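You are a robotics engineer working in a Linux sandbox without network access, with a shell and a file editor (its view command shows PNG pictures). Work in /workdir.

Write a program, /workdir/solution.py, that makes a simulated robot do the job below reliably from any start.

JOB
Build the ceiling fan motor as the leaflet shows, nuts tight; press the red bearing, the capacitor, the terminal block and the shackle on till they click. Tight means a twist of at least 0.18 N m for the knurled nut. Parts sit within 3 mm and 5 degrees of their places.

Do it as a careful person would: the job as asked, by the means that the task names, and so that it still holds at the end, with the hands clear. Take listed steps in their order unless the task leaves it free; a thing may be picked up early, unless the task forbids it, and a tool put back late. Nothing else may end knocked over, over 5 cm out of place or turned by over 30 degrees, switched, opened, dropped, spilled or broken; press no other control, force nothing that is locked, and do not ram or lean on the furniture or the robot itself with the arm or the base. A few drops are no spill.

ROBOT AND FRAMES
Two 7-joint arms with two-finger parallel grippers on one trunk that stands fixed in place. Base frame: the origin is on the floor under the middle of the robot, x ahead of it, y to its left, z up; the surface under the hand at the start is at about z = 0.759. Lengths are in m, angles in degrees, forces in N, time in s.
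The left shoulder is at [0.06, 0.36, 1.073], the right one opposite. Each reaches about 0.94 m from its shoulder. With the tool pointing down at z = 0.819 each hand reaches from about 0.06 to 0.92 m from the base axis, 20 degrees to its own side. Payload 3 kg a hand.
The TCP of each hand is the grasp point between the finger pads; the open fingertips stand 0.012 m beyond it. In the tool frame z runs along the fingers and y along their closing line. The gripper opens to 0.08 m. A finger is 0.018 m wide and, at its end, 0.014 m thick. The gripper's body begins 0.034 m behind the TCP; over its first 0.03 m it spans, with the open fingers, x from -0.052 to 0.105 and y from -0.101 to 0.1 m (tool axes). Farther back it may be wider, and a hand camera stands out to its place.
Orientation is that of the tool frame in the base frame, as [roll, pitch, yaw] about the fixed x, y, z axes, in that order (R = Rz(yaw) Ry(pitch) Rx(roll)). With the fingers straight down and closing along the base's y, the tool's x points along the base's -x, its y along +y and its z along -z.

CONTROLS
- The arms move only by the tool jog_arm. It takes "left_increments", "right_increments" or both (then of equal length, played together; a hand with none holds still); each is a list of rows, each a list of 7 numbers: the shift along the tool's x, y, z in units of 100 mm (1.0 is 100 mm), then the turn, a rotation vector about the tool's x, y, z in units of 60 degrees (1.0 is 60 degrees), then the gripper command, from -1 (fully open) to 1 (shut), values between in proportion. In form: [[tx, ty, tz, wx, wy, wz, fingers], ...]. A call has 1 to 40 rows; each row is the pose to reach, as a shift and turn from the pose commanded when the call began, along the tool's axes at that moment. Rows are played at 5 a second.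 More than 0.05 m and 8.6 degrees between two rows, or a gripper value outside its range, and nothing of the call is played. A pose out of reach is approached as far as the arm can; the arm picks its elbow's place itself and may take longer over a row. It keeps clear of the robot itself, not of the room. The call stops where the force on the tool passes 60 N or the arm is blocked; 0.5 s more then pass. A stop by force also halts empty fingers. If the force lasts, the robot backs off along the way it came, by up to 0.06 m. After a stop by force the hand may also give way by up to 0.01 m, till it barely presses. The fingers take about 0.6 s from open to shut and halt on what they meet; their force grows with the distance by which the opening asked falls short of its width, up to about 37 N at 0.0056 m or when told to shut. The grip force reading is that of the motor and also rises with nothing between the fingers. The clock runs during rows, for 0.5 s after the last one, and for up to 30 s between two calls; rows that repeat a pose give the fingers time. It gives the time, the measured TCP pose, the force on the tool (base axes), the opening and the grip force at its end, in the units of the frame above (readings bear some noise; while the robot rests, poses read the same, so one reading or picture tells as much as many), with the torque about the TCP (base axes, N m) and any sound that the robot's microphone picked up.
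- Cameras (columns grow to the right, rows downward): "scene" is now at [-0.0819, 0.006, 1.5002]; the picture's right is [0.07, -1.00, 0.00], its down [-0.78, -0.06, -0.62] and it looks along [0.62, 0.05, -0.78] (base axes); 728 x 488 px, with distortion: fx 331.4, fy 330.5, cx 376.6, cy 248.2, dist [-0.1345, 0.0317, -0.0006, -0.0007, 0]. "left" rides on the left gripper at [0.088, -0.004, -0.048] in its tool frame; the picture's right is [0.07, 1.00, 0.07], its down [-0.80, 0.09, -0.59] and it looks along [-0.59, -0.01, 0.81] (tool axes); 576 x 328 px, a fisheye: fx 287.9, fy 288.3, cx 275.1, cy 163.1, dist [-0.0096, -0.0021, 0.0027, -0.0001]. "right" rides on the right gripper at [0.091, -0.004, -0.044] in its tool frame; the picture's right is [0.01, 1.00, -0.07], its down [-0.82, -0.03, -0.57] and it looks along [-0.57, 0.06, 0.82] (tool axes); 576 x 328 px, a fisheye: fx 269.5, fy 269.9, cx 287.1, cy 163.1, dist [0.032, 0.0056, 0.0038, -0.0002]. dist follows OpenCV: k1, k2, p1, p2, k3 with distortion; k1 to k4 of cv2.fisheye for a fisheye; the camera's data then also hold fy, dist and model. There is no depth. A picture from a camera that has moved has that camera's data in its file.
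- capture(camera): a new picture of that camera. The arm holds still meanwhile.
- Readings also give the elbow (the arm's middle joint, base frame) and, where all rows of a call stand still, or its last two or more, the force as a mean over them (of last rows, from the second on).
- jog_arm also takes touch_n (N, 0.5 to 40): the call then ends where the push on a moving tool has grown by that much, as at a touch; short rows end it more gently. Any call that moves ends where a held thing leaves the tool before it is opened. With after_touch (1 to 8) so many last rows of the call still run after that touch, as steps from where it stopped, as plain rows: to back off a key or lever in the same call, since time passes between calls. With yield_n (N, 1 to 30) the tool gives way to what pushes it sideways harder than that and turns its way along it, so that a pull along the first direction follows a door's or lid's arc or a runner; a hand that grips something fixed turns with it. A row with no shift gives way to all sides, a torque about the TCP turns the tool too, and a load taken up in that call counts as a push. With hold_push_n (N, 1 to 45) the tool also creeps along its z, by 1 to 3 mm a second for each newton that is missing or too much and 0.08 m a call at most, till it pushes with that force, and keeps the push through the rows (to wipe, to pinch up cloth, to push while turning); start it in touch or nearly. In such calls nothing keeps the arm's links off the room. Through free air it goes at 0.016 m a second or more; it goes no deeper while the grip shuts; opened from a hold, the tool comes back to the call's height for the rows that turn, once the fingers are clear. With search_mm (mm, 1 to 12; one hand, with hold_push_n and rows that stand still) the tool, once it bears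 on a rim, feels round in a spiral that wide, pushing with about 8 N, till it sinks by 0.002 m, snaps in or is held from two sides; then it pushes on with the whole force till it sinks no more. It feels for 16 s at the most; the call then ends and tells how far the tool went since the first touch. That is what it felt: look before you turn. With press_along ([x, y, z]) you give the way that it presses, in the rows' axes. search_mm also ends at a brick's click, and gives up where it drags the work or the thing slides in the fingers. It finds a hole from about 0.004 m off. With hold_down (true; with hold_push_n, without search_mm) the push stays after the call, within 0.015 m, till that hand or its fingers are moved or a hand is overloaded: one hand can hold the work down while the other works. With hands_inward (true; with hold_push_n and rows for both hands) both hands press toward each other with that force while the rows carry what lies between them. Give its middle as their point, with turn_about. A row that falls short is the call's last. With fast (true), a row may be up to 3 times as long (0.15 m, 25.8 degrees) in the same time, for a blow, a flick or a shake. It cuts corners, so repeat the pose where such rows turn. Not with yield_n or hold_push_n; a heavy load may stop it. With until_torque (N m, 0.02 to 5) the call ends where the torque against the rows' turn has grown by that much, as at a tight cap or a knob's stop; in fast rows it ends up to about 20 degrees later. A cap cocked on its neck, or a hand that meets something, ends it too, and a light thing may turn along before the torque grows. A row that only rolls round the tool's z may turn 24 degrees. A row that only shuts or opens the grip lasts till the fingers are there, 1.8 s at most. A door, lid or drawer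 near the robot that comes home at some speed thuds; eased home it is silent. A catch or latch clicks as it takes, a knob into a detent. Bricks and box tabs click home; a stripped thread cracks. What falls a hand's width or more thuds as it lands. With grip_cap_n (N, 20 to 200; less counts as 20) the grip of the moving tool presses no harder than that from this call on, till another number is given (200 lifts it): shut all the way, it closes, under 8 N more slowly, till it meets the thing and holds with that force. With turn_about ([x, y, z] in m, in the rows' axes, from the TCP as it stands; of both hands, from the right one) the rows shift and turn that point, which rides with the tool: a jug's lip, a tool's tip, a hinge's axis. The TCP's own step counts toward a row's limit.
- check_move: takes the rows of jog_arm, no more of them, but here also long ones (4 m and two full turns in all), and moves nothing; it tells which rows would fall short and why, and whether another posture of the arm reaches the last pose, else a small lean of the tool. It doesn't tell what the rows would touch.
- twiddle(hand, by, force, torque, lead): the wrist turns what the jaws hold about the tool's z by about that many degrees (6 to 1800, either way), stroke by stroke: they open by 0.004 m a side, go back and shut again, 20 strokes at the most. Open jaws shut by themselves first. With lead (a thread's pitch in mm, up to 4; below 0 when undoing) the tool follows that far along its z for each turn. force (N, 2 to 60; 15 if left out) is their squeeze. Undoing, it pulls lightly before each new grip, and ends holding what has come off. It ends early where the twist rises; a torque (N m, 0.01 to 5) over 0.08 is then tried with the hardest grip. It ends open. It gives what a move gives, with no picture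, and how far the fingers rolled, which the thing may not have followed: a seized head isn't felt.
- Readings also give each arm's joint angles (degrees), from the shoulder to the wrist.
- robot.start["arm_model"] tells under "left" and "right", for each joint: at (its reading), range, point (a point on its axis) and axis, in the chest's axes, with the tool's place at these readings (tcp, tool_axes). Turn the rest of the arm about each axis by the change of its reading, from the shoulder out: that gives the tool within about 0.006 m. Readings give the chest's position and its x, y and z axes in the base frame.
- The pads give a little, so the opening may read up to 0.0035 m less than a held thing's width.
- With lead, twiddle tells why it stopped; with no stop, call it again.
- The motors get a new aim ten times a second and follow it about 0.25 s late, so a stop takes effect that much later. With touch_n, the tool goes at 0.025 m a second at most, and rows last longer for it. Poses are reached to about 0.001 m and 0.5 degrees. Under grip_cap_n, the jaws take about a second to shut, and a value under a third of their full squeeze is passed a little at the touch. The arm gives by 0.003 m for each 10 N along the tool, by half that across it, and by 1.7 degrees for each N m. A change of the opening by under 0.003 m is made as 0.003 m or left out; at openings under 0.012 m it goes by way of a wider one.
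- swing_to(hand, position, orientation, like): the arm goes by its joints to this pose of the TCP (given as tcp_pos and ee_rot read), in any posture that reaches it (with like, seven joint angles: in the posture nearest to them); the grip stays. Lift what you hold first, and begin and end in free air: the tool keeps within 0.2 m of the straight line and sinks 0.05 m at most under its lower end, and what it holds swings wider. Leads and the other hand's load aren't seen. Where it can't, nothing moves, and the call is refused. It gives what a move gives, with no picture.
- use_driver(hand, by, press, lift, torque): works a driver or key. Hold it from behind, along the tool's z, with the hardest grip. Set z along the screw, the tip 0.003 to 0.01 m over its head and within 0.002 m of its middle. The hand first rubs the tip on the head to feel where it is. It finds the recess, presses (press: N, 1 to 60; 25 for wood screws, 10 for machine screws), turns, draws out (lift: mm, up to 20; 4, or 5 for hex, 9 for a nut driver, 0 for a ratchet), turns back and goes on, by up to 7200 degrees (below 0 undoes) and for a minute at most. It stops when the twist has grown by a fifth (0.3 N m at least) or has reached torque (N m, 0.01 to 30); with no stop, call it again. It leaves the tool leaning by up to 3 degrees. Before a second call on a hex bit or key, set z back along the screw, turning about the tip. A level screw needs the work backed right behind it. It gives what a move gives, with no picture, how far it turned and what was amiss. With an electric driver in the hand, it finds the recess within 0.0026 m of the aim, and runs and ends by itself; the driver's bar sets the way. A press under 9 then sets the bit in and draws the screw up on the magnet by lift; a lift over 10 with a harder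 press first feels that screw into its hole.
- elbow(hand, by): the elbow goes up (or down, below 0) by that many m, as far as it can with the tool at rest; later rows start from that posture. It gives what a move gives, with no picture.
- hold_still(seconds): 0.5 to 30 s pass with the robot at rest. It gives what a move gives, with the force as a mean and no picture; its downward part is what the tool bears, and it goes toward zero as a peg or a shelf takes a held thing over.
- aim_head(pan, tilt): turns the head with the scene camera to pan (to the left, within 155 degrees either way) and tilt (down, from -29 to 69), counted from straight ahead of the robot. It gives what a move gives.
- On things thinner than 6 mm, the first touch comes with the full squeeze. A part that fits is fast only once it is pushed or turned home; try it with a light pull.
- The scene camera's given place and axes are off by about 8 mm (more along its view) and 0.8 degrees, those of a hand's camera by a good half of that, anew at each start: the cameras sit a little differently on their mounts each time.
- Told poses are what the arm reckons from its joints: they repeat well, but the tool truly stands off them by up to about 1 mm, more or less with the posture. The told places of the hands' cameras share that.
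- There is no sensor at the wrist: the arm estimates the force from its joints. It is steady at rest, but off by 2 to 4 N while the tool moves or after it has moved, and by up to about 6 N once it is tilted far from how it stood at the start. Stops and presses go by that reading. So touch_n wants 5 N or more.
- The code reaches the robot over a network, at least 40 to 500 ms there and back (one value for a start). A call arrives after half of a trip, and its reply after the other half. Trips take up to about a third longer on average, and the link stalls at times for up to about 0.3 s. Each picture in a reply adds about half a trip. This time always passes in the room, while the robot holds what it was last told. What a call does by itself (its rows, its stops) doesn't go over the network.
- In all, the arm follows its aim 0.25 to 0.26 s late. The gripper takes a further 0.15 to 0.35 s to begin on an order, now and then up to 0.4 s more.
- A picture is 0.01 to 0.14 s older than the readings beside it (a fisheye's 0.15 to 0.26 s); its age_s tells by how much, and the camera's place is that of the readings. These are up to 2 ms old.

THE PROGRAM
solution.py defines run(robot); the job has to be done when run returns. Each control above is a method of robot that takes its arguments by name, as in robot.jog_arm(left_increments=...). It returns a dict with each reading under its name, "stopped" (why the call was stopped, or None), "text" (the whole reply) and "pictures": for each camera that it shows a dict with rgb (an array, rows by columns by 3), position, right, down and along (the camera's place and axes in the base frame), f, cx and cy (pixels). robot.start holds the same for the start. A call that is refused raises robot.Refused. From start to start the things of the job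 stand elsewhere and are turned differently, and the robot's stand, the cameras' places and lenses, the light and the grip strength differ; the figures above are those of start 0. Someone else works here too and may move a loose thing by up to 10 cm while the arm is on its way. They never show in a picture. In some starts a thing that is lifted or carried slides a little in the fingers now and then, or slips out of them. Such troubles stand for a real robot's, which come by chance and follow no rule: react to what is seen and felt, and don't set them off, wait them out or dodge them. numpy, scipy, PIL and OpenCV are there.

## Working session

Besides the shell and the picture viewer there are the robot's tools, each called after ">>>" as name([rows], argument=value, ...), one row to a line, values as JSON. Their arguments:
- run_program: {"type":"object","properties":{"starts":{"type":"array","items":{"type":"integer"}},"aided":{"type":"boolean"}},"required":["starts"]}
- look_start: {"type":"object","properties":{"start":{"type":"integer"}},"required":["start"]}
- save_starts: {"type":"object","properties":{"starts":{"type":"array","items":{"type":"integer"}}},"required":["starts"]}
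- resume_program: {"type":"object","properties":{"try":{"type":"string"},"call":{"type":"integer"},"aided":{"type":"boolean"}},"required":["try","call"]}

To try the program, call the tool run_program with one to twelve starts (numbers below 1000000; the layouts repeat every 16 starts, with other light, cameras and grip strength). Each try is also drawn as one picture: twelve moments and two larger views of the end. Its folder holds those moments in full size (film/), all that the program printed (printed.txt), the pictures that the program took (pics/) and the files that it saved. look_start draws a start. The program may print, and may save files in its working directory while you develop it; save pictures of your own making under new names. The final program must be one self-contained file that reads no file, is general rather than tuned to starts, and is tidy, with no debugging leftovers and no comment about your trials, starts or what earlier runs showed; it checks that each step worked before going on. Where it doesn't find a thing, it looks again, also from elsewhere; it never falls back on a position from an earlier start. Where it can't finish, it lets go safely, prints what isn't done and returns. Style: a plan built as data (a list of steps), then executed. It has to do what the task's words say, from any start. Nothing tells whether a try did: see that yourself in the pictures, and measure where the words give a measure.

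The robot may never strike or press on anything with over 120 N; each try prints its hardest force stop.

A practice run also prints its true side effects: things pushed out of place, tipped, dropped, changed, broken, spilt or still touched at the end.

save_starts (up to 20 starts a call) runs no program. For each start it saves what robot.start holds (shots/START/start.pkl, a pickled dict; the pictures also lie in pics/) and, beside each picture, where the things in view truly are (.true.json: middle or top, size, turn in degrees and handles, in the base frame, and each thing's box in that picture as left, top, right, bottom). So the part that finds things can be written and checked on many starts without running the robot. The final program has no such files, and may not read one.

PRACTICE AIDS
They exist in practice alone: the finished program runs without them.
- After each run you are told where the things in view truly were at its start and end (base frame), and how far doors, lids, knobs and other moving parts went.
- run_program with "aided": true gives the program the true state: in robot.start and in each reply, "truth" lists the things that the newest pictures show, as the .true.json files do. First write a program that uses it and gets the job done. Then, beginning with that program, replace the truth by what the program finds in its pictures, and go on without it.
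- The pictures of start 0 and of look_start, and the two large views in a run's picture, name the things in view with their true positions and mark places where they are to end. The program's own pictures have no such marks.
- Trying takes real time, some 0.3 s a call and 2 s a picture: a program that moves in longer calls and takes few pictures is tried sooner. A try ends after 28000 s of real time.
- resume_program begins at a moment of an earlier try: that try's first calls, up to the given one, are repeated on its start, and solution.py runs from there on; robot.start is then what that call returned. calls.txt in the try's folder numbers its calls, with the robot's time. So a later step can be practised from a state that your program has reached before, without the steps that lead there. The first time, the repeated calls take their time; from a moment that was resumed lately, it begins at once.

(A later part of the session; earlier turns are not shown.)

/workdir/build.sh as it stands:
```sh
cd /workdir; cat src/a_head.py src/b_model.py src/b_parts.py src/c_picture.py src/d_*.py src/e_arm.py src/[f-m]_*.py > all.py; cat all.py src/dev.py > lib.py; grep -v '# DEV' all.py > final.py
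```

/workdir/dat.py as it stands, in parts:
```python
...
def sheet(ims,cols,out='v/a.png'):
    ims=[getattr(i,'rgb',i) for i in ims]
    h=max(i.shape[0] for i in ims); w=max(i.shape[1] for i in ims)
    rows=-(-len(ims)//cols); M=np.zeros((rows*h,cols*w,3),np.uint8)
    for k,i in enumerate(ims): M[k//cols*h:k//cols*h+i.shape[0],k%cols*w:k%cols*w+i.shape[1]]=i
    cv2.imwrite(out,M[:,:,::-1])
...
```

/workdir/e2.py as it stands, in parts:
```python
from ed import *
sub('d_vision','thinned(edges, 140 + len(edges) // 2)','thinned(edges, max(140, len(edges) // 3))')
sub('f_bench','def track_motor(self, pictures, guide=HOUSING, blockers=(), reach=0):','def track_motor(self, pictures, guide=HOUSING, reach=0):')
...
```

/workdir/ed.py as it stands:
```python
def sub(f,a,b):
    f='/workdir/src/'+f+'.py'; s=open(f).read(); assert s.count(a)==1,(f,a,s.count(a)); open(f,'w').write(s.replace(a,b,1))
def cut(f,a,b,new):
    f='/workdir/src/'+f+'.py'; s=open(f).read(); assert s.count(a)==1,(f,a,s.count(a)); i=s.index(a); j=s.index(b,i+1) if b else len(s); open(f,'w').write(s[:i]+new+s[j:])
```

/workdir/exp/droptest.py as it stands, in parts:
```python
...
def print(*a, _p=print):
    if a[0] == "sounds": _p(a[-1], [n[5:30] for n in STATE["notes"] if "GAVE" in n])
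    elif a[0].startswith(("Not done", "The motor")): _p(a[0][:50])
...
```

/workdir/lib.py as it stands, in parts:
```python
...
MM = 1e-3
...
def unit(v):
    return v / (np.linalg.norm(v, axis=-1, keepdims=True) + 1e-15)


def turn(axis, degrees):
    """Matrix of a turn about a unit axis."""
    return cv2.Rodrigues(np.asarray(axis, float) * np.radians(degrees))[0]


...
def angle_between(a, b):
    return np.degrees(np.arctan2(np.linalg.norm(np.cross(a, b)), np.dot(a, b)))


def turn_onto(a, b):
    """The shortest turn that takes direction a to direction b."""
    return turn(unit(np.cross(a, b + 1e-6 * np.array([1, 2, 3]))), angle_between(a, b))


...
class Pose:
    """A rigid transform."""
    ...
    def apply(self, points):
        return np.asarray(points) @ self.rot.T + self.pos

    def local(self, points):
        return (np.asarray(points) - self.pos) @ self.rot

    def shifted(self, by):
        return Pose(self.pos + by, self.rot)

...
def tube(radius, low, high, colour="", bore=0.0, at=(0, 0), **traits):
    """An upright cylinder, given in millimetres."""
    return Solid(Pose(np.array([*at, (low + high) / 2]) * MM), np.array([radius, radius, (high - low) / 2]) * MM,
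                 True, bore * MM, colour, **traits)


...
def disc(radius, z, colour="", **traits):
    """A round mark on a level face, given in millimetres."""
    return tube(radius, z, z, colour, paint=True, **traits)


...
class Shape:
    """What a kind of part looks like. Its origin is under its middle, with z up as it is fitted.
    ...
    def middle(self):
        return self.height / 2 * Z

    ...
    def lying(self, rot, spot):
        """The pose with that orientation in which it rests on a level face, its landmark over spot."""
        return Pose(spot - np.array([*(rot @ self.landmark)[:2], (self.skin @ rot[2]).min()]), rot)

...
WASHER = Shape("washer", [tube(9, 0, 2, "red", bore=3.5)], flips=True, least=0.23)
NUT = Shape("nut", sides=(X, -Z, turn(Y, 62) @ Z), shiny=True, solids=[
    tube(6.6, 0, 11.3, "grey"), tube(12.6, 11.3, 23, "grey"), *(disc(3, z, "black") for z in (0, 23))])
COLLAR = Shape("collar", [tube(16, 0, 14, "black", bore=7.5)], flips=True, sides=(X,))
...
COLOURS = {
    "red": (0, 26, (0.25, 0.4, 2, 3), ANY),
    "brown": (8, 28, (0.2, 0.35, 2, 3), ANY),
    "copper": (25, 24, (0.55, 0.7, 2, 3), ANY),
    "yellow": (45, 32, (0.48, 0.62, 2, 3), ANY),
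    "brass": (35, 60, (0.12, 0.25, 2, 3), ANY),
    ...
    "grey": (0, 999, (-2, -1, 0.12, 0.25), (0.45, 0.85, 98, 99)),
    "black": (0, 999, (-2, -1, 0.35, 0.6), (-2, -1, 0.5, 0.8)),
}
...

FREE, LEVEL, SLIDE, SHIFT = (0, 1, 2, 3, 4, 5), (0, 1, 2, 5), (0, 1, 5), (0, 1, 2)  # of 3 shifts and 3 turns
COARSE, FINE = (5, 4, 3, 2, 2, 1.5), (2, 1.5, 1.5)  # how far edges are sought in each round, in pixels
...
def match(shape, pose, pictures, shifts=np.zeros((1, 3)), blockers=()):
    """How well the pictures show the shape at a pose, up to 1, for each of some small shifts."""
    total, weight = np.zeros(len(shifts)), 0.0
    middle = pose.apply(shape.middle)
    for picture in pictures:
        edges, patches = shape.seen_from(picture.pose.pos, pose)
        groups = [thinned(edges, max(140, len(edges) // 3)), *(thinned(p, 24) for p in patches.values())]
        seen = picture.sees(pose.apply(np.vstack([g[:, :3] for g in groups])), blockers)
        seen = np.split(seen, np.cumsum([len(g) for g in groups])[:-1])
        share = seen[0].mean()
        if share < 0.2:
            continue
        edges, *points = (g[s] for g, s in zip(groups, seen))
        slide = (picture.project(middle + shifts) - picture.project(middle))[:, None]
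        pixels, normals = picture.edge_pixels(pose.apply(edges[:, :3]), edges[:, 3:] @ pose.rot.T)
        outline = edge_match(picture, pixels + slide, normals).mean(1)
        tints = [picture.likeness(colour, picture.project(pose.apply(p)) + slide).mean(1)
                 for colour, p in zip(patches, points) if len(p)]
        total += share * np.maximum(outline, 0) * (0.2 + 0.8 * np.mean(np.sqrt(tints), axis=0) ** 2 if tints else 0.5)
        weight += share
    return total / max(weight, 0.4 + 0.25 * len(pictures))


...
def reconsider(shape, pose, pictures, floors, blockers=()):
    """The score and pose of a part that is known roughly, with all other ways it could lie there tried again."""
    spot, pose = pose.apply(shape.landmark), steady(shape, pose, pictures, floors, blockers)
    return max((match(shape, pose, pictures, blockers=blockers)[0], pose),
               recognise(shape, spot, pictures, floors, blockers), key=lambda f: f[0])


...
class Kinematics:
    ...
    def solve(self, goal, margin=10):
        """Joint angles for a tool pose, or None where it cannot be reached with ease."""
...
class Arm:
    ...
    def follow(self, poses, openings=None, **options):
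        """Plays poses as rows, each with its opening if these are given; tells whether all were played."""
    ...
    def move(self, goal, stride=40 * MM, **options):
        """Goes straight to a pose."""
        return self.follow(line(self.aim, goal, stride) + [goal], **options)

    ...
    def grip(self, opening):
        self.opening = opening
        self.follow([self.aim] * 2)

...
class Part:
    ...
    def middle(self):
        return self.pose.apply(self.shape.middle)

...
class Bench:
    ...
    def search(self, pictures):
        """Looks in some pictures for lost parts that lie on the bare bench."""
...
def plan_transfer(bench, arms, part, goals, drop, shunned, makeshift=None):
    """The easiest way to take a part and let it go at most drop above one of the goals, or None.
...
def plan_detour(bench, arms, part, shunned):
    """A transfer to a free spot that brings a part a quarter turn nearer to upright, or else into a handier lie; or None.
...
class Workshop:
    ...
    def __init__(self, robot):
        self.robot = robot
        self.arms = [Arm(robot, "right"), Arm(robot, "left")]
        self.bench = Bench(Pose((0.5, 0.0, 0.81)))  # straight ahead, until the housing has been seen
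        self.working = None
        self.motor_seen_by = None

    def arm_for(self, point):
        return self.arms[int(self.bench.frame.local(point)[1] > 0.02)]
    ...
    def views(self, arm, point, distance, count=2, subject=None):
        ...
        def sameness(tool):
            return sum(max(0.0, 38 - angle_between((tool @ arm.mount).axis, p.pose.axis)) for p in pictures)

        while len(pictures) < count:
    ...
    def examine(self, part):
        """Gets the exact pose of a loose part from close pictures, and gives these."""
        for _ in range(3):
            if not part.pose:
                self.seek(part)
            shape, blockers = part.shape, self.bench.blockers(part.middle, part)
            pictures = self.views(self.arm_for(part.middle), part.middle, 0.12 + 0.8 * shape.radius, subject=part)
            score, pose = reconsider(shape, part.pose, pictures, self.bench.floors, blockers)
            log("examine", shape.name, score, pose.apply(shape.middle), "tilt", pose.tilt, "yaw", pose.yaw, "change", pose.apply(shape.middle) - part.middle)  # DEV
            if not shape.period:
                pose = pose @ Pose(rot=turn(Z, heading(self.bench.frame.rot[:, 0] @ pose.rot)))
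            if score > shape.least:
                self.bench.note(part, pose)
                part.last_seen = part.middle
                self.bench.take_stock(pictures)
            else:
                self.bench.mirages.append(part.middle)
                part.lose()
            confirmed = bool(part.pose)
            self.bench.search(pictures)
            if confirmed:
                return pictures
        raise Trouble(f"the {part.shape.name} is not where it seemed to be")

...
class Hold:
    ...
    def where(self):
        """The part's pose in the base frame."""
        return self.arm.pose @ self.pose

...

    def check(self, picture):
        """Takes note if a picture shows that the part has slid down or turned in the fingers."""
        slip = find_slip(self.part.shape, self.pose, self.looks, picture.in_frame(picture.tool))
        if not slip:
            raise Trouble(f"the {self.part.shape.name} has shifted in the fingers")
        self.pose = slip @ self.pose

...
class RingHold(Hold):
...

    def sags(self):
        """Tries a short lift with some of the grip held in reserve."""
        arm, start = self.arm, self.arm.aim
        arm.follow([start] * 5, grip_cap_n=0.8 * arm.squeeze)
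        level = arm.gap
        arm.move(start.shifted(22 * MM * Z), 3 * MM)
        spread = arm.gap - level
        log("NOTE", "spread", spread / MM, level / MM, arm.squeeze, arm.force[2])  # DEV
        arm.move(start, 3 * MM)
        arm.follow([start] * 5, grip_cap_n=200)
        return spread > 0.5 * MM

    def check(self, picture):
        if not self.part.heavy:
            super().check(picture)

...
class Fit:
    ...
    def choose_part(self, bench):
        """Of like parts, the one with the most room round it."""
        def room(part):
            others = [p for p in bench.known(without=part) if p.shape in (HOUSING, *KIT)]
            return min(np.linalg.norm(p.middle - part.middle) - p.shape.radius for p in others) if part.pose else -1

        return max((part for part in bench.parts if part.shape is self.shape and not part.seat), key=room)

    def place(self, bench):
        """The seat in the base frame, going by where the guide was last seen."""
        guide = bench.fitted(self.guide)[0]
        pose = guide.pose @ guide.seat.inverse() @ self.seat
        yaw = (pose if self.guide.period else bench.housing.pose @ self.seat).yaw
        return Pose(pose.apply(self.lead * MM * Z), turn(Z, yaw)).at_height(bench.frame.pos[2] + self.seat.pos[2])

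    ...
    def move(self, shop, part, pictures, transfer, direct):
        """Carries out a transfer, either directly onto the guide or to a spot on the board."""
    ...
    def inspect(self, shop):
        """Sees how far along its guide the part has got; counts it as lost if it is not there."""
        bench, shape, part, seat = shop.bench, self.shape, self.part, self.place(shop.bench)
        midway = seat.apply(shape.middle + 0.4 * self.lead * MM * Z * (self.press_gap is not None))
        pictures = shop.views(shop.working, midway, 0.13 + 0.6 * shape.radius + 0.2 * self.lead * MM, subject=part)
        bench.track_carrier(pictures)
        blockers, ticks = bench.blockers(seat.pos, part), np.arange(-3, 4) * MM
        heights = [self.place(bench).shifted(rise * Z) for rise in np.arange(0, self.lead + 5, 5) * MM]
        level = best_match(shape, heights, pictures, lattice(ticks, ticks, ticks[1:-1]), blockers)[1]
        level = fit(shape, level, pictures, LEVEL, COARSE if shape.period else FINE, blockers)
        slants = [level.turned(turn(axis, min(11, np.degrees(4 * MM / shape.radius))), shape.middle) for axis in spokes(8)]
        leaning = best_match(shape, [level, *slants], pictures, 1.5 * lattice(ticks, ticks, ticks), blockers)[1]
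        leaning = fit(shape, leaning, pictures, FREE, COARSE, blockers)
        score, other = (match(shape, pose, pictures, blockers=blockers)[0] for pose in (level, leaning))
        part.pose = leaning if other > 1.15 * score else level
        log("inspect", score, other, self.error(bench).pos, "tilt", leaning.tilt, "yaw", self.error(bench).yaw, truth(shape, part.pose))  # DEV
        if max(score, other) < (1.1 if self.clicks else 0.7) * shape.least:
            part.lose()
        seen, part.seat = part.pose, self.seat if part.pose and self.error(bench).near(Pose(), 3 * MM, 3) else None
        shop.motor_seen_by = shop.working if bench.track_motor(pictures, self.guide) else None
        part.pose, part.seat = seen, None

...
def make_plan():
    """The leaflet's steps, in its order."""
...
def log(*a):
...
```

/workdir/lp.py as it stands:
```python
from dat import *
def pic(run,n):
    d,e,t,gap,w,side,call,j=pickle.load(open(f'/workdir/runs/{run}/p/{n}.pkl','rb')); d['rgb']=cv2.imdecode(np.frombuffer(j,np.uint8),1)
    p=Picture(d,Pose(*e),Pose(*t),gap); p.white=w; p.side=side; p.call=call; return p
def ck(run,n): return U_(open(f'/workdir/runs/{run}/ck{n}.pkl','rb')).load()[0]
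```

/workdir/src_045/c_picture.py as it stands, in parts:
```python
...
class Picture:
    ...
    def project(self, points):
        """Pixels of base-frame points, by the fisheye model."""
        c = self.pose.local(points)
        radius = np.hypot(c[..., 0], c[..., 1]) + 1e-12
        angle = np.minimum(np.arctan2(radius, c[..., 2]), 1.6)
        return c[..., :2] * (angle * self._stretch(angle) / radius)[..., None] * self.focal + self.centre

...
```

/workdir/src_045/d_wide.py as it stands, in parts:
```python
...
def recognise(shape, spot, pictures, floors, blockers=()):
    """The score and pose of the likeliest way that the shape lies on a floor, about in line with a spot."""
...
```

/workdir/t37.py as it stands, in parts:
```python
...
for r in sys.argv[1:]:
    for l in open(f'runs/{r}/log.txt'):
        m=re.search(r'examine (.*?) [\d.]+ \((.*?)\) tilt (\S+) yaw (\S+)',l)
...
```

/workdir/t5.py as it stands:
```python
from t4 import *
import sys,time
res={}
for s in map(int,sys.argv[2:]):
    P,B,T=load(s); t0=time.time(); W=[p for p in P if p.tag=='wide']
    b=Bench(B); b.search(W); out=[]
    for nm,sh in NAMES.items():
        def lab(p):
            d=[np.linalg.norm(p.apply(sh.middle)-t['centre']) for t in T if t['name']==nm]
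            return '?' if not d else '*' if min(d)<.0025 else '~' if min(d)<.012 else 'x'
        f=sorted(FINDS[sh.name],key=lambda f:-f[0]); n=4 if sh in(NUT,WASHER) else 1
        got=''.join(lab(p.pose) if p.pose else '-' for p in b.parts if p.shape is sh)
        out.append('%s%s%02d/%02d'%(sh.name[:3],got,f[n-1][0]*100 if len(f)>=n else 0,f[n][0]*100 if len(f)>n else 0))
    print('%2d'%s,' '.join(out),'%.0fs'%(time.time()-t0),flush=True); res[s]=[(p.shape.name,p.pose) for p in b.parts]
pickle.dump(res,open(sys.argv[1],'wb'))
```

```bash
cd /workdir; cat > /tmp/e.py <<'E'
from ed import *
cut('i_hold','    def sags(self):','    def check(self, picture):\n        if not self.part.heavy','''    def regrip(self, force):
        arm, before = self.arm, self.arm.pose
        arm.follow([arm.aim] * 2, [self.grasp.width + 7 * MM] * 2, grip_cap_n=force)
        arm.grip(0)
        self.pose = self.pose.shifted(arm.pose.local(before.pos) * (1, 0, 1))

    def sags(self):
        """Tries a short lift with some of the grip held in reserve."""
        arm, start = self.arm, self.arm.aim
        self.regrip(0.8 * arm.squeeze)
        arm.move(start.shifted(3 * MM * Z), 1 * MM)
        level = arm.gap
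        arm.move(start.shifted(22 * MM * Z), 3 * MM)
        spread = arm.gap - level
        log("NOTE", "spread", spread / MM, level / MM, arm.squeeze, arm.force[2])  # DEV
        arm.move(start, 3 * MM)
        self.regrip(200)
        log("regripped", arm.squeeze, self.where.pos - self.origin.pos)  # DEV
        return spread > 0.5 * MM

''')
E
PYTHONPATH=. python /tmp/e.py; ./build.sh
for s in washer; do for f in runs/04[135]*/log.txt; do grep -B3 "==== done .* put on washer" $f | grep inspect | awk '{m=$5>$6?$5:$6; print m}'; done; done | sort -n | head -12 | tr '\n' ' '; echo
for f in runs/04[135]*/log.txt; do grep -B3 "==== done .* put on nut" $f | grep inspect | awk '{m=$5>$6?$5:$6; print m}'; done | sort -n | head -12 | tr '\n' ' '; echo
for f in runs/045*/log.txt; do echo -n "${f:14:2}: "; grep "examine nut" $f | awk '{printf "%s/%s ", $5, $3}' | cut -c1-150; echo; done; sed -n '/def likeness/,/^    def \|^def /p' src/c_picture.py; grep -n "def hsv\|def colours" -B1 -A14 src/c_picture.py
```

```text
0.35 0.35 0.36 0.39 0.41 0.42 0.43 0.44 0.44 0.45 0.46 0.46 
0.32 0.37 0.41 0.42 0.42 0.42 0.43 0.44 0.45 0.45 0.45 0.45 
55: nut/p113 nut/p122 nut/p131 nut/p138 

56: nut/p117 nut/p126 nut/p135 nut/p142 

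57: 
58: nut/p113 nut/p120 nut/p127 nut/p132 nut/p137 nut/p156 nut/p175 

59: nut/p115 nut/p122 nut/p129 nut/p136 

60: 
61: 
62: nut/p120 nut/p127 nut/p134 nut/p141 

63: nut/p115 nut/p122 nut/p129 nut/p136 

64: nut/p115 nut/p124 nut/p126 nut/p135 nut/p142 

66: nut/p113 nut/p120 nut/p129 nut/p138 

67: nut/p113 nut/p120 nut/p127 nut/p134 

    def likeness(self, colour, pixels):
        """How well pixels match a named colour, from 0 to 1."""
        if colour not in self._likeness:
            hue, saturation, value = self.tones()
            middle, width, saturations, values = COLOURS[colour]
            match = np.clip(2 - 2 * np.abs(wrap(hue - middle)) / width, 0, 1)
            match = match * np.interp(saturation, saturations, (0, 1, 1, 0)) * np.interp(value, values, (0, 1, 1, 0))
            self._likeness[colour] = packed(match)
        return sample(self._likeness[colour], pixels)


def find_mount_error(pictures):
```

```bash
cd /workdir; for f in runs/045*/log.txt; do echo -n "${f:14:2}: "; grep "examine nut" $f | awk '{printf "%s ", $6}' | cut -c1-150 | tr -d '\n'; echo -n " | "; done; echo; grep -n "def tones" -A10 src/c_picture.py; cat > t73.py <<'E'
from lp import *
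import re,glob
ims=[]
for r in ('045_start58','045_start64','045_start55'):
    L=[l for l in open(f'runs/{r}/log.txt') if 'examine nut' in l][:{'58':7,'64':3,'55':2}[r[-2:]]]
    for l in L:
        n=int(re.search(r' p(\d+) ',l)[1]); m=np.array(re.search(r'\(([^)]*)\)',l)[1].split(),float)*MM
        for k in (n-1,n):
            p=pic(r,k); u=p.project(m); c=cv2.getRectSubPix(p.rgb,(96,96),(float(u[0]),float(u[1])))
            ims.append(cv2.putText(cv2.resize(c,(144,144)),f'{r[-2:]}:{k} {l.split()[5]}',(2,12),0,.4,(255,255,0),1))
sheet(ims,8)
E
python t73.py
```

```text
55: 0.49 0.34 0.57 0.54  | 56: 0.51 0.58 0.43 0.64  | 57:  | 58: 0.60 0.47 0.19 0.22 0.25 0.24 0.23  | 59: 0.56 0.44 0.56 0.36  | 60:  | 61:  | 62: 0.55 0.43 0.59 0.49  | 63: 0.40 0.53 0.33 0.34  | 64: 0.38 0.06 0.45 0.52 0.52  | 66: 0.61 0.59 0.60 0.58  | 67: 0.46 0.33 0.48 0.54  | 
128:    def tones(self):
129-        """Hue, saturation, and brightness against the picture's mean."""
130-        balanced = cv2.GaussianBlur(self.rgb / np.float32(self.white), (0, 0), 0.7)
131-        hue, saturation, value = cv2.split(cv2.cvtColor(balanced, cv2.COLOR_RGB2HSV))
132-        return hue, saturation, value / np.float32(value.mean())
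133-
134-    def likeness(self, colour, pixels):
135-        """How well pixels match a named colour, from 0 to 1."""
136-        if colour not in self._likeness:
137-            hue, saturation, value = self.tones()
138-            middle, width, saturations, values = COLOURS[colour]
```

View /workdir/v/a.png

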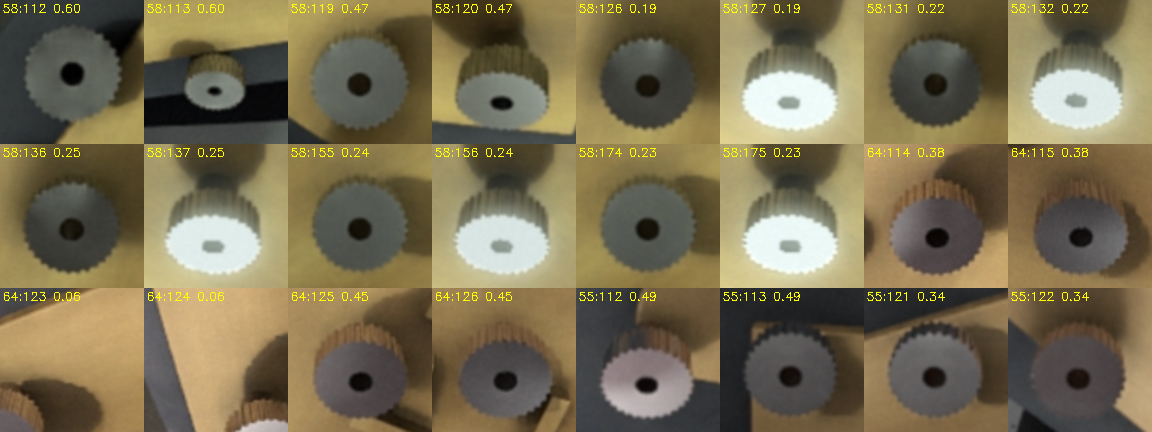

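```bash
cd /workdir; cat > t74.py <<'E'
from lp import *
import re,glob,lib
cases=[]
for f in sorted(glob.glob('runs/04[135]*/ck7.pkl')):
    r=f.split('/')[1]; b=ck(r,7).bench
    for l in open(f'runs/{r}/log.txt'):
        if 'examine nut' not in l: continue
        n=int(re.search(r' p(\d+) ',l)[1]); m=np.array(re.search(r'\(([^)]*)\)',l)[1].split(),float)*MM
        pics=[pic(r,k) for k in (n-1,n)]
        s,pose=recognise(NUT,m+6*MM*Z,pics,b.floors)
        res=[s]
        for top,hole in (((0,999,(-2,-1,.2,.36),(.3,.55,98,99)),COLOURS['black']),((0,999,(-2,-1,.2,.36),(.3,.55,98,99)),None),((0,999,(-2,-1,.25,.42),(.25,.45,98,99)),None)):
            COLOURS['steel']=top; COLOURS['hole']=hole
            for p in pics: p._likeness={}
            sh=Shape("nut", sides=NUT.sides, shiny=True, solids=[tube(6.6, 0, 11.3, "steel"), tube(12.6, 11.3, 23, "steel"), *(disc(3, z, "hole" if hole else None) for z in (0, 23))])
            res.append(match(sh,pose,pics)[0])
        cases.append((*np.round(res,2).tolist(),round(pose.tilt),r[:3]+r[-3:],n))
cases.sort(); print(len(cases)); print(*[' '.join(map(str,c)) for c in cases[:48]],sep=' | ')
print(np.median([c[:4] for c in cases],axis=0))
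E
OMP_NUM_THREADS=1 python t74.py; sed -n '/^def likely_spots/,/^def closest/p' src/d_wide.py; cat f.sh
```

```text
155
0.03 0.04 0.04 0.04 65 043t41 117 | 0.04 0.04 0.04 0.04 57 043t48 218 | 0.04 0.04 0.04 0.07 56 045t64 124 | 0.05 0.05 0.05 0.05 54 043t48 228 | 0.08 0.08 0.08 0.08 90 043t48 223 | 0.08 0.13 0.13 0.14 73 043t48 190 | 0.1 0.1 0.1 0.1 97 043t49 181 | 0.12 0.12 0.12 0.12 90 043t54 133 | 0.14 0.23 0.23 0.24 79 043t51 161 | 0.15 0.2 0.2 0.2 73 043t54 154 | 0.15 0.24 0.24 0.24 80 043t51 170 | 0.16 0.2 0.2 0.22 82 043t48 185 | 0.17 0.18 0.25 0.25 49 043t52 211 | 0.17 0.21 0.21 0.23 58 043t48 192 | 0.19 0.19 0.19 0.19 64 043t47 180 | 0.19 0.21 0.44 0.44 0 041t44 136 | 0.19 0.37 0.37 0.38 67 043t41 179 | 0.2 0.29 0.29 0.3 66 043t41 184 | 0.2 0.34 0.34 0.35 64 043t41 174 | 0.21 0.24 0.24 0.25 70 045t58 127 | 0.23 0.24 0.24 0.24 62 045t58 120 | 0.23 0.24 0.25 0.25 12 043t49 142 | 0.23 0.27 0.58 0.61 0 045t58 132 | 0.24 0.25 0.25 0.26 53 043t41 131 | 0.24 0.25 0.27 0.27 22 045t67 120 | 0.24 0.3 0.3 0.31 61 045t58 156 | 0.24 0.31 0.53 0.57 0 045t58 137 | 0.25 0.25 0.25 0.25 60 043t51 163 | 0.25 0.25 0.52 0.52 0 043t51 191 | 0.25 0.25 0.56 0.56 0 043t51 154 | 0.25 0.28 0.28 0.28 60 043t51 172 | 0.25 0.3 0.3 0.31 61 045t58 175 | 0.26 0.29 0.57 0.58 0 041t44 131 | 0.27 0.27 0.58 0.58 0 043t51 210 | 0.27 0.36 0.48 0.53 0 041t44 148 | 0.28 0.28 0.29 0.3 9 043t41 193 | 0.28 0.34 0.64 0.64 0 041t42 147 | 0.28 0.36 0.46 0.51 0 041t44 153 | 0.29 0.29 0.29 0.29 62 041t42 133 | 0.3 0.36 0.54 0.54 0 041t44 122 | 0.3 0.4 0.45 0.5 0 041t44 158 | 0.31 0.31 0.56 0.56 0 043t51 229 | 0.31 0.32 0.32 0.32 55 041t38 122 | 0.31 0.32 0.32 0.32 68 041t42 128 | 0.32 0.32 0.32 0.33 68 043t51 159 | 0.32 0.32 0.32 0.33 70 043t51 168 | 0.32 0.32 0.48 0.48 0 045t63 129 | 0.32 0.35 0.54 0.55 0 041t44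 141
[0.44 0.45 0.55 0.55]
def likely_spots(shape, pictures, layers, count, allowed=True):
    """The points where colours and corners most suggest the shape, lying on one of some grids above each other."""
    pitch = np.linalg.norm((layers[0][0, 1] - layers[0][0, 0])[:2])
    best, spots = np.zeros(layers[0].shape[:2]), layers[0]
    for cells, up in itertools.product(layers, (Z, *shape.sides)):
        pose = shape.lying(turn_onto(up, Z), np.zeros(3))
        scores, corners, levels = [], [], []
        for colour, points in shape.seen_from(Z, pose)[1].items():
            points = pose.apply(points)
            levels.append(cells + points[:, 2].mean() * Z)
            likeness, angular = plan_view(pictures, colour, levels[-1])
            corners.append(angular)
            radii = np.linalg.norm(points[:, :2], axis=1) / pitch
            inside, around = (cv2.filter2D(likeness, -1, rings(r)) for r in (radii, radii.max() + np.arange(3, 7)))
            scores.append(np.maximum(inside - 0.95 * around, 0) + 0.002)
        if scores:
            compact = np.interp(corners[0], (0.12, 0.3), (0, 1)) if shape.radius < 30 * MM else 1
            score = np.exp(np.log(scores).mean(0)) * compact
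            best, spots = np.maximum(best, score), np.where((score > best)[..., None], levels[0], spots)
    best *= allowed
    peaks = (best == maximum_filter(best, int(1.5 * shape.radius / pitch))) & (best > 0.015)
    return spots[peaks][np.argsort(-best[peaks])[:count]]


def rings(radii):
    """A filter kernel that averages over circles of those radii."""
    size = int(radii.max()) + 1
    points = np.multiply.outer(radii, spokes(8 * size)).reshape(-1, 3)
    kernel = np.histogram2d(points[:, 0], points[:, 1], np.arange(-size - 0.5, size + 1))[0]
    return kernel / kernel.sum()


def closest_views(pictures, point, count=3):
cd /workdir; ./build.sh; export OMP_NUM_THREADS=1; (python t5.py v0.pkl 0 1 2 3 4 5 6 7 > v/o0.txt 2>&1 &  python t5.py v1.pkl 8 9 10 11 12 13 14 15 > v/o1.txt 2>&1; wait); cat v/o0.txt v/o1.txt
```

```bash
cd /workdir; cat > /tmp/e.py <<'E'
from ed import *
sub('c_picture','''    "black":''','''    "steel": (0, 999, (-2, -1, 0.2, 0.36), (0.3, 0.6, 98, 99)),
    "black":''')
sub('b_parts','''tube(6.6, 0, 11.3, "grey"), tube(12.6, 11.3, 23, "grey"), *(disc(3, z, "black") for z in (0, 23))''','''tube(6.6, 0, 11.3, "steel"), tube(12.6, 11.3, 23, "steel"), disc(3, 0), disc(3, 23)''')
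E
PYTHONPATH=. python /tmp/e.py; time sh f.sh | cut -c1-220
```

```text
 0 rot*79/08 sta*38/06 bra*50/40 blu*73/25 upp*74/04 was****45/15 col*67/33 car*61/07 red*60/13 nut****69/55 cap*45/14 ter?51/28 sha?44/40 41s
 1 rot*70/09 sta*36/06 bra*67/28 blu*73/11 upp*73/05 was****42/14 col*44/24 car*57/06 red*56/12 nutx***39/30 cap*35/12 ter*46/18 sha-28/27 41s
 2 rot*76/10 sta*39/05 bra*46/35 blu*75/23 upp*59/05 was****37/19 col*70/44 car*64/06 red*69/10 nut****63/29 cap?42/42 ter?55/23 sha?44/33 39s
 3 rot*82/13 sta*38/06 bra*64/42 blu*77/18 upp*57/05 was****44/17 col*63/25 car*65/06 red*60/12 nut-***40/39 cap*41/41 ter?53/28 sha?40/25 40s
 4 rot*74/11 sta*33/07 bra*64/42 blu*78/21 upp~67/02 was****48/13 col*68/23 car*62/08 red*52/14 nut***~61/39 cap?58/18 ter?57/21 sha?40/35 38s
 5 rot*76/09 sta*28/06 bra*65/44 blu*75/10 upp*63/06 was****35/22 col*63/24 car*60/06 red*61/08 nut****53/49 cap*30/12 ter?49/29 sha?41/27 39s
 6 rot*79/11 sta*40/05 bra*51/29 blu*76/18 upp*47/05 was****37/16 col*69/38 car*63/05 red*58/10 nut****67/56 cap?50/50 ter?55/17 sha?46/38 37s
 7 rot*75/13 sta*33/05 bra*48/37 blu*73/22 upp*67/04 was****38/19 col*66/22 car*55/09 red*58/14 nut****63/50 cap*37/37 ter*48/24 sha*39/23 38s
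 8 rot~72/14 sta*34/07 bra*57/47 blu*77/22 upp*70/05 was~***45/20 col*57/21 car*59/07 red*67/13 nut****63/41 cap?47/12 ter?53/17 sha?43/26 39s
 9 rot*79/09 sta*38/06 bra*53/39 blu*75/21 upp*67/06 was****53/16 col*70/27 car*59/05 red*61/16 nut****59/34 cap*51/51 ter?60/27 sha?46/30 39s
10 rot*71/11 sta*29/07 bra*65/28 blu*70/23 upp*65/03 was***x38/21 col*58/25 car*56/15 red*57/39 nut****47/25 cap?56/56 ter?46/46 sha?38/23 37s
11 rot*77/15 sta*41/09 bra*76/34 blu*77/19 upp*75/05 was****50/15 col*71/22 car*62/09 red*66/13 nut****57/32 cap*52/52 ter?51/25 sha?45/32 37s
12 rot*75/11 sta*37/07 bra*63/41 blu*74/25 upp*57/04 was****47/20 col*68/27 car*52/07 red*66/12 nut****50/49 cap?47/40 ter?55/29 sha?43/29 38s
13 rot*76/13 sta*31/07 bra*43/38 blu*71/22 upp*65/05 was****55/09 col*61/36 car*50/05 red*46/14 nut****62/62 cap?36/35 ter?44/18 sha?34/32 37s
14 rot*71/12 sta*30/08 bra*58/32 blu*74/19 upp*73/05 was****52/18 col*66/29 car*56/06 red*65/15 nut****55/39 cap?52/12 ter?53/21 sha?44/27 37s
15 rot*77/16 sta*34/06 bra*62/37 blu*74/00 upp*53/05 was****43/17 col*74/24 car*57/06 red*64/16 nut****52/51 cap?25/12 ter?49/23 sha?47/23 37s
real	5m13.875s
user	10m9.303s
sys	0m1.175s
```

```bash
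cd /workdir; cat > t74.py <<'E'
from lp import *
import re,glob,lib
cases=[]
for f in sorted(glob.glob('runs/04[135]*/ck7.pkl')):
    r=f.split('/')[1]; b=ck(r,7).bench
    for l in open(f'runs/{r}/log.txt'):
        if 'examine nut' not in l: continue
        n=int(re.search(r' p(\d+) ',l)[1]); m=np.array(re.search(r'\(([^)]*)\)',l)[1].split(),float)*MM
        m=m-np.array(re.search(r'change \(([^)]*)\)',l)[1].split(),float)*MM
        pics=[pic(r,k) for k in (n-1,n)]
        s,pose=reconsider(NUT,Pose(m-NUT.middle),pics,b.floors)
        cases.append((round(s,2),l.split()[5],round(pose.tilt),r[1:3]+r[-3:],n))
cases.sort(); print(len(cases)); print(*[' '.join(map(str,c)) for c in cases if c[0]<.42 or c[2]],sep=' | ')
E
OMP_NUM_THREADS=1 python t74.py
```

```text
155
0.06 0.06 60 45t64 124 | 0.07 0.06 67 43t48 218 | 0.07 0.06 67 43t48 228 | 0.09 0.06 79 43t41 117 | 0.1 0.15 107 43t48 185 | 0.11 0.14 99 43t48 223 | 0.13 0.13 103 43t48 190 | 0.18 0.18 58 43t48 192 | 0.19 0.15 73 43t54 154 | 0.21 0.21 22 43t41 131 | 0.22 0.14 79 43t51 161 | 0.23 0.15 80 43t51 170 | 0.25 0.17 65 43t41 184 | 0.26 0.20 69 43t41 179 | 0.28 0.16 60 43t51 172 | 0.28 0.17 61 43t51 163 | 0.3 0.19 66 43t41 174 | 0.35 0.12 42 43t47 180 | 0.37 0.33 0 41t38 136 | 0.53 0.42 180 43t41 122
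```

```bash
cd /workdir; cat > /tmp/e.py <<'E'
from ed import *
sub('c_picture','''    "steel": (0, 999, (-2, -1, 0.2, 0.36), (0.3, 0.6, 98, 99)),
''','')
sub('b_parts','''tube(6.6, 0, 11.3, "steel"), tube(12.6, 11.3, 23, "steel"), disc(3, 0), disc(3, 23)''','''tube(6.6, 0, 11.3, "grey"), tube(12.6, 11.3, 23, "grey"), *(disc(3, z, "black") for z in (0, 23))''')
sub('d_vision','''        total += share * np.max''','''        if shape.shiny and tints:  # glare or shade may wipe out one of its colours
            tints = np.maximum(tints, 0.5 * np.max(tints, axis=0))
        total += share * np.max''')
sub('d_vision','FREE, LEVEL, SLIDE, SHIFT = (0, 1, 2, 3, 4, 5), (0, 1, 2, 5), (0, 1, 5), (0, 1, 2)','FREE, LEVEL, SLIDE = (0, 1, 2, 3, 4, 5), (0, 1, 2, 5), (0, 1, 5)')
sub('h_shop','''        self.motor_seen_by = None
''','''        self.motor_seen_by = None
        self.poor_views = []
''')
sub('h_shop','''            return sum(max(0.0, 38 - angle_between((tool @ arm.mount).axis, p.pose.axis)) for p in pictures)
''','''            camera = tool @ arm.mount
            return (sum(max(0.0, 38 - angle_between(camera.axis, p.pose.axis)) for p in pictures)
                    + 4 * sum(np.linalg.norm(camera.pos - eye) < 40 * MM for eye in self.poor_views))
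''')
sub('h_shop','''                self.bench.mirages.append(part.middle)
''','''                self.bench.mirages.append(part.middle)
                self.poor_views += [picture.pose.pos for picture in pictures]
''')
sub('j_steps','''< (1.1 if self.clicks else 0.7) * shape.least''','''< (1.1 if self.clicks or shape is WASHER else 0.7) * shape.least''')
E
PYTHONPATH=. python /tmp/e.py; sh f.sh | grep -o "^ *[0-9]* \|nut[^ ]*\|sha[^ ]*" | tr '\n' ' '; echo; OMP_NUM_THREADS=1 python t74.py
```

```text
                                 shape,                               shape,                                          shape,                        share                                                                                                                                      shape,                               shape,                                          shape,                        share                                                                                                     Traceback (most recent call last):
  File "/workdir/t74.py", line 11, in <module>
    s,pose=reconsider(NUT,Pose(m-NUT.middle),pics,b.floors)
           ~~~~~~~~~~^^^^^^^^^^^^^^^^^^^^^^^^^^^^^^^^^^^^^^
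  File "/workdir/lib.py", line 788, in reconsider
    return max((match(shape, pose, pictures, blockers=blockers)[0], pose),
                ~~~~~^^^^^^^^^^^^^^^^^^^^^^^^^^^^^^^^^^^^^^^^^^
  File "/workdir/lib.py", line 634, in match
    total += share * np.maximum(outline, 0) * (0.2 + 0.8 * np.mean(np.sqrt(tints), axis=0) ** 2 if tints else 0.5)
                                                                                                   ^^^^^
ValueError: The truth value of an array with more than one element is ambiguous. Use a.any() or a.all()
```

```bash
cd /workdir; cat > /tmp/e.py <<'E'
from ed import *
sub('d_vision','tints = np.maximum(tints, 0.5 * np.max(tints, axis=0))','tints = [np.maximum(tint, 0.5 * np.max(tints, axis=0)) for tint in tints]')
E
PYTHONPATH=. python /tmp/e.py; sh f.sh | grep -o "^ *[0-9]* \|nut[^ ]*\|sha[^ ]*" | tr '\n' ' '; echo; OMP_NUM_THREADS=1 python t74.py
```

```text
 0  nut****63/52 sha?44/40  1  nut****53/38 sha?28/27  2  nut****53/26 sha?44/33  3  nut****55/50 sha?40/25  4  nut***~58/32 sha?40/35  5  nut****48/48 sha?41/27  6  nut****58/32 sha?46/38  7  nut****55/50 sha*39/23  8  nut****61/35 sha?43/26  9  nut****56/32 sha?46/30 10  nut****38/22 sha?38/23 11  nut****50/35 sha?45/32 12  nut****39/27 sha?43/29 13  nut****52/50 sha?34/32 14  nut****53/33 sha?44/27 15  nut****48/47 sha?47/23 
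155
0.05 0.06 57 43t48 228 | 0.05 0.06 59 43t48 218 | 0.06 0.06 60 45t64 124 | 0.06 0.13 54 43t48 190 | 0.08 0.06 79 43t41 117 | 0.09 0.15 59 43t48 185 | 0.1 0.14 99 43t48 223 | 0.13 0.15 73 43t54 154 | 0.15 0.14 79 43t51 161 | 0.15 0.15 80 43t51 170 | 0.15 0.18 58 43t48 192 | 0.21 0.17 65 43t41 184 | 0.22 0.20 69 43t41 179 | 0.23 0.21 52 43t41 131 | 0.25 0.19 66 43t41 174 | 0.26 0.17 61 43t51 163 | 0.27 0.16 60 43t51 172 | 0.28 0.27 0 41t44 148 | 0.28 0.27 0 41t44 153 | 0.29 0.12 42 43t47 180 | 0.29 0.21 0 41t44 136 | 0.3 0.58 0 43t43 147 | 0.31 0.30 0 41t44 158 | 0.33 0.19 0 45t58 127 | 0.33 0.29 0 41t44 122 | 0.33 0.33 0 41t44 113 | 0.34 0.33 0 41t38 136 | 0.35 0.25 0 45t58 137 | 0.35 0.33 0 45t67 120 | 0.36 0.22 0 45t58 132 | 0.36 0.26 0 41t44 131 | 0.37 0.33 0 41t44 141 | 0.37 0.34 0 45t63 136 | 0.38 0.23 0 45t58 175 | 0.38 0.34 0 45t55 122 | 0.39 0.24 0 45t58 156 | 0.39 0.28 0 41t42 147 | 0.4 0.30 0 41t38 122 | 0.4 0.37 0 41t39 138 | 0.4 0.38 0 45t64 115 | 0.4 0.40 0 41t40 142 | 0.4 0.40 0 45t63 115 | 0.41 0.21 0 43t51 159 | 0.41 0.26 0 43t51 191 | 0.41 0.34 0 43t48 169 | 0.41 0.36 0 45t59 136 | 0.41 0.39 0 43t53 246 | 0.44 0.42 180 43t41 122
```

```bash
cd /workdir; sed -i 's/np.maximum(tint, 0.5 \* np.max/np.maximum(tint, 0.65 * np.max/' src/d_vision.py; ./build.sh; cat t53.py; cat dr.sh; cat t66.py; cat exp/droptest.py
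```

```text
from t46 import *
L=int(sys.argv[1]); shop=state(L,10); b=shop.bench; f=make_plan()[10]; p=f.part=f.choose_part(b)
out=[]
for x in range(130,-140,-20):
    row=''
    for y in range(260,60,-20):
        pt=b.frame.apply(np.array([x,y,-100])*MM); r=b.relief(without=p); z=r.depth(pt+9*MM*spokes(8)).max()
        if z>0.08 or np.hypot(x,y)<103: row+=' '; continue
        p.pose=Pose(pt+z*Z,b.frame.rot)
        try: row+='.s'[int(plan_detour(b,shop.arms,p,[]).grasp.sweep!=0)]
        except Trouble: row+='X'
    print('%4d'%x,row,flush=True)
(OMP_NUM_THREADS=1 python t66.py 46 41 47 48 52n 47w 49w 49x 48b > o1.txt 2>&1 & OMP_NUM_THREADS=1 python t66.py 53n 52w 53w 49b 52b 52x 53x 53y 47b > o2.txt 2>&1; wait); cat o1.txt o2.txt
from t65 import *
import pickle,os
FLAT={'47w':(9,(143,144),(529.9,143.9,764.8)),'49w':(7,(106,107),(685.6,198.9,770.7)),'49x':(9,(128,129),(661.7,161.4,760.3)),'52x':(9,(188,189),(538.3,164.6,768)),
 '53x':(10,(160,161),(500.1,193.9,758.4)),'53y':(10,(156,157),(613.9,92.7,765.6)),'47b':(18,(282,283),(385.9,-357.2,778.5)),'48b':(18,(274,275),(513.5,-52.8,839.6))}
def setup(k):
    fn='data/drop_%s.pkl'%k
    if k in FLAT:
        n,ns,at=FLAT[k]; run='043_start'+k[:2]; shop=ck(run,n); b=shop.bench; f=make_plan()[n]; p=f.choose_part(b); p.pose=None
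        for q in b.known():
            if q.shape is p.shape and np.linalg.norm(q.middle-np.array(at)*MM)<.01: q.pose=None
        b.note(p,recognise(p.shape,np.array(at)*MM,[pic(run,i) for i in ns],b.floors)[1])
    else:
        shop,b,p,ps,true,f=case(k)
        if os.path.exists(fn): b.note(p,Pose(*pickle.load(open(fn,'rb'))))
        else: b.rummage(p,ps); pickle.dump((p.pose.pos,p.pose.rot),open(fn,'wb'))
    return shop,b,p,f
def show(t):
    return t and '%s c%.0f w%.0f op%.0f gr%d sw%.0f rise%.0f -> tilt %.0f'%(t.arm.side,t.grasp.cost,t.grasp.width*1e3,t.opening*1e3,t.grasp.grounded,t.grasp.sweep*1e3,t.rise*1e3,t.goal.tilt)
if __name__=='__main__':
  for k in sys.argv[1:]:
    shop,b,p,f=setup(k); t0=time.time()
    d=p.pose.tilt<20 and plan_transfer(b,shop.arms,p,[f.place(b)],f.drop*MM,[])
    try: t=d or plan_detour(b,shop.arms,p,[])
    except Trouble: t=None
    print(k,p.shape.name,(b.frame.local(p.middle)*1e3).round(),'low %.1f'%(b.frame.local(p.pose.apply(p.shape.skin))[:,2].min()*1e3),'tilt %.0f'%p.pose.tilt,'direct' if d else 'detour',show(t),'%.0fs'%(time.time()-t0),flush=True)

import copy
_follow, _carry, _attempt = Arm.follow, Hold.carry, attempt
DROP = dict(armed=False, want=False, rng=None)
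def follow(self, poses, openings=None, **o):
    if DROP["armed"] and len(poses) > 9:
        DROP["armed"] = DROP["want"] = False
        k = int(DROP["rng"].integers(3, len(poses) - 4))
        _follow(self, poses[:k + 3], [self.opening] * k + [self.gap + 9 * MM] * 3)
        log("NOTE", "TESTDROP", k, len(poses), self.pose.pos)
        self.stopped = "test drop"
        return False
    return _follow(self, poses, openings, **o)
def carry(self, pose):
    DROP["armed"] = DROP["want"]
    try: _carry(self, pose)
    finally: DROP["armed"] = False
Arm.follow, Hold.carry = follow, carry
CHANCE = {NUT: .4, WASHER: .25, RED_BEARING: .25, SPACER: .3, BLUE_BEARING: .25, COLLAR: .3, CARRIER: .2, BLOCK: .35, CAPACITOR: .2, SHACKLE: .4, ROTOR: .08, STATOR: .08, COVER: .08}
def attempt(step, shop):
    DROP["rng"] = DROP["rng"] or np.random.default_rng(int(abs(shop.arms[0].told_mount.pos @ (1e5, 1e6, 1e7))))
    DROP["want"] = isinstance(step, Fit) and DROP["rng"].random() < CHANCE[step.shape]
    if _attempt(step, shop, 4): return True
    log("NOTE", "GAVE UP", step.name)
    if isinstance(step, Fit) and step.shape in (NUT, WASHER, SPACER, BLUE_BEARING, BLOCK):
        if step.part.pose: step.part.shape = copy.copy(step.shape)
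        else: shop.bench.parts.remove(step.part)
        return True
    return False
def print(*a, _p=print):
    if a[0] == "sounds": _p(a[-1], [n[5:30] for n in STATE["notes"] if "GAVE" in n])
    elif a[0].startswith(("Not done", "The motor")): _p(a[0][:50])
CONF['skip'] = [16]
```

```bash
cd /workdir; cat > t75.py <<'E'
from lp import *
import sys,time,lib
rng=np.random.default_rng(int(sys.argv[1])); LIM=float(sys.argv[2])
_wr=lib.within_reach
def wr(bench,arm,tool,margin=10):
    return _wr(bench,arm,tool,margin) and (arm.side=='left' or arm.kinematics.solve(tool,margin)[4]<LIM)
lib.within_reach=wr
for r in sys.argv[3:]:
  for n in (18,19,19,21,21):
    shop=ck('045_start'+r,n); b=shop.bench; f=make_plan()[n]; p=f.part=f.choose_part(b)
    if not p.pose: continue
    up=p.shape.sides[rng.integers(len(p.shape.sides))]; yaw=rng.uniform(0,360)
    p.pose=p.shape.lying(turn(Z,yaw)@turn_onto(up,Z),np.array([*p.middle[:2],b.floors[1]]))
    s='%s %s (%.2f %.2f) t%.0f:'%(r,p.shape.name[:5],*p.middle[:2],p.pose.tilt); t0=time.time()
    for k in range(5):
        d=p.pose.tilt<20 and lib.plan_transfer(b,shop.arms,p,[f.place(b)],f.drop*MM,[])
        t=d or lib.plan_detour(b,shop.arms,p,[])
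        if not t: s+=' NONE'; break
        q=[t.arm.kinematics.solve(x@t.grasp.tool,0)[4] for x in (p.pose,t.goal@t.spin)]
        s+=' %s[%.0f %.0f]>%s'%(t.arm.side[0],*q,'OK' if d else round(t.goal.tilt))
        if d: break
        g=t.goal@t.spin; tl=round(g.tilt/90)*90
        p.pose=p.shape.lying(turn(unit(np.cross(Z,g.axis)+1e-9*X),tl-g.tilt)@g.rot,np.array([*g.apply(p.shape.middle)[:2],b.floors[1]]))
    print(s,'%.0fs'%(time.time()-t0),flush=True)
E
export OMP_NUM_THREADS=1; timeout 550 python t75.py 1 999 55 56 59 62 63 66 > o1.txt 2>&1 & timeout 550 python t75.py 1 65 55 56 59 62 63 66 > o2.txt 2>&1; wait; paste -d'|' o1.txt <(cut -d: -f2 o2.txt)
```

```text
55 termi (0.38 -0.38) t90: r[80 -55]>15 r[3 -13]>OK 5s| r[64 -53]>30 r[3 -13]>OK 10s
55 capac (0.44 -0.47) t180: r[-7 57]>90 r[-56 65]>0 r[-23 -7]>OK 17s| r[-7 57]>90 r[-54 -18]>0 r[0 -0]>OK 16s
55 capac (0.44 -0.47) t180: r[11 57]>90 r[-56 65]>0 r[-23 -7]>OK 17s| r[11 57]>90 r[-57 61]>0 r[-23 -7]>OK 13s
55 shack (0.44 -0.38) t180: r[-75 107]>90 r[-27 111]>0 r[0 -0]>OK 3s| r[-75 56]>90 r[-63 59]>0 r[0 -0]>OK 3s
55 shack (0.43 -0.39) t90: r[-37 111]>0 r[0 -0]>OK 0s| r[-37 59]>0 r[0 -0]>OK 0s
56 termi (0.50 -0.40) t180: r[16 78]>96 r[-49 70]>0 r[50 23]>OK 6s| r[16 -100]>96 r[35 -48]>15 r[50 23]>OK 11s
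56 capac (0.32 -0.36) t90: r[-65 139]>0 r[0 0]>OK 3s| r[-71 -19]>0 r[0 0]>OK 3s
56 capac (0.33 -0.37) t90: r[-9 -35]>0 r[0 0]>OK 2s| r[-9 -35]>0 r[0 0]>OK 2s
56 shack (0.41 -0.37) t180: r[-32 69]>90 r[-48 132]>0 r[0 0]>OK 3s| r[-32 64]>90 r[-60 -16]>0 r[0 0]>OK 6s
56 shack (0.40 -0.38) t90: r[-12 132]>0 r[0 0]>OK 0s| r[-12 -16]>0 r[0 0]>OK 0s
59 termi (0.45 -0.33) t90: r[116 102]>0 r[-23 -10]>OK 3s| r[23 -14]>90 r[33 -54]>15 r[-0 -0]>OK 15s
59 capac (0.51 -0.34) t90: r[18 -33]>0 r[-0 -0]>OK 3s| r[18 -33]>0 r[-0 -0]>OK 3s
59 capac (0.50 -0.34) t180: r[-21 54]>90 r[-56 136]>0 r[-0 -0]>OK 13s| r[-21 54]>90 r[-56 61]>0 r[-0 -0]>OK 13s
59 shack (0.56 -0.42) t90: r[-0 -64]>12 r[-0 -0]>OK 7s| r[-0 -64]>12 r[-0 -0]>OK 7s
59 shack (0.54 -0.43) t90: r[-60 108]>0 r[-0 -0]>OK 0s| r[-60 57]>0 r[-0 -0]>OK 0s
62 termi (0.47 -0.36) t90: r[-42 4]>90 r[-51 114]>0 r[-18 -13]>OK 12s| r[-42 4]>90 r[-51 60]>0 r[47 24]>OK 12s
62 capac (0.54 -0.36) t180: r[-15 52]>90 r[-57 141]>0 r[-0 -0]>OK 19s| r[-15 52]>90 r[-57 55]>0 r[-0 -0]>OK 19s
62 capac (0.54 -0.36) t180: r[-30 52]>90 r[-57 141]>0 r[-0 -0]>OK 19s| r[-30 52]>90 r[-57 55]>0 r[-0 -0]>OK 18s
62 shack (0.43 -0.43) t180: r[-9 101]>90 r[-28 106]>0 r[-0 -0]>OK 3s| r[-9 52]>90 r[-64 56]>0 r[-0 -0]>OK 4s
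62 shack (0.43 -0.42) t90: r[49 -31]>0 r[-0 -0]>OK 0s| r[49 -31]>0 r[-0 -0]>OK 0s
63 termi (0.39 -0.36) t90: r[121 112]>90 r[30 111]>15 r[-0 0]>OK 10s| r[-23 -15]>90 r[27 -52]>15 r[-0 0]>OK 10s
63 capac (0.41 -0.33) t180: r[78 106]>90 r[-18 11]>0 r[-0 0]>OK 15s| r[10 57]>90 r[-54 61]>0 r[-0 0]>OK 17s
63 capac (0.42 -0.33) t90: r[-19 11]>0 r[-0 0]>OK 3s| r[-19 11]>0 r[-0 0]>OK 2s
63 shack (0.48 -0.39) t180: r[-6 52]>90 r[-65 105]>0 r[0 0]>OK 4s| r[-6 52]>90 r[-65 55]>0 r[0 0]>OK 4s
63 shack (0.46 -0.39) t90: r[-8 105]>0 r[0 0]>OK 0s| r[-8 55]>0 r[0 0]>OK 0s
66 termi (0.44 -0.46) t90: r[1 108]>0 r[-20 -13]>OK 1s| r[1 55]>0 r[41 23]>OK 1s
66 capac (0.53 -0.56) t90: NONE 7s| NONE 8s
66 capac (0.52 -0.56) t90: NONE 7s| NONE 7s
66 shack (0.55 -0.46) t90: r[-8 108]>0 r[0 0]>OK 0s| r[-8 57]>0 r[0 0]>OK 0s
66 shack (0.57 -0.47) t90: r[-106 108]>0 r[0 0]>OK 0s| r[-106 57]>0 r[0 0]>OK 0s
```

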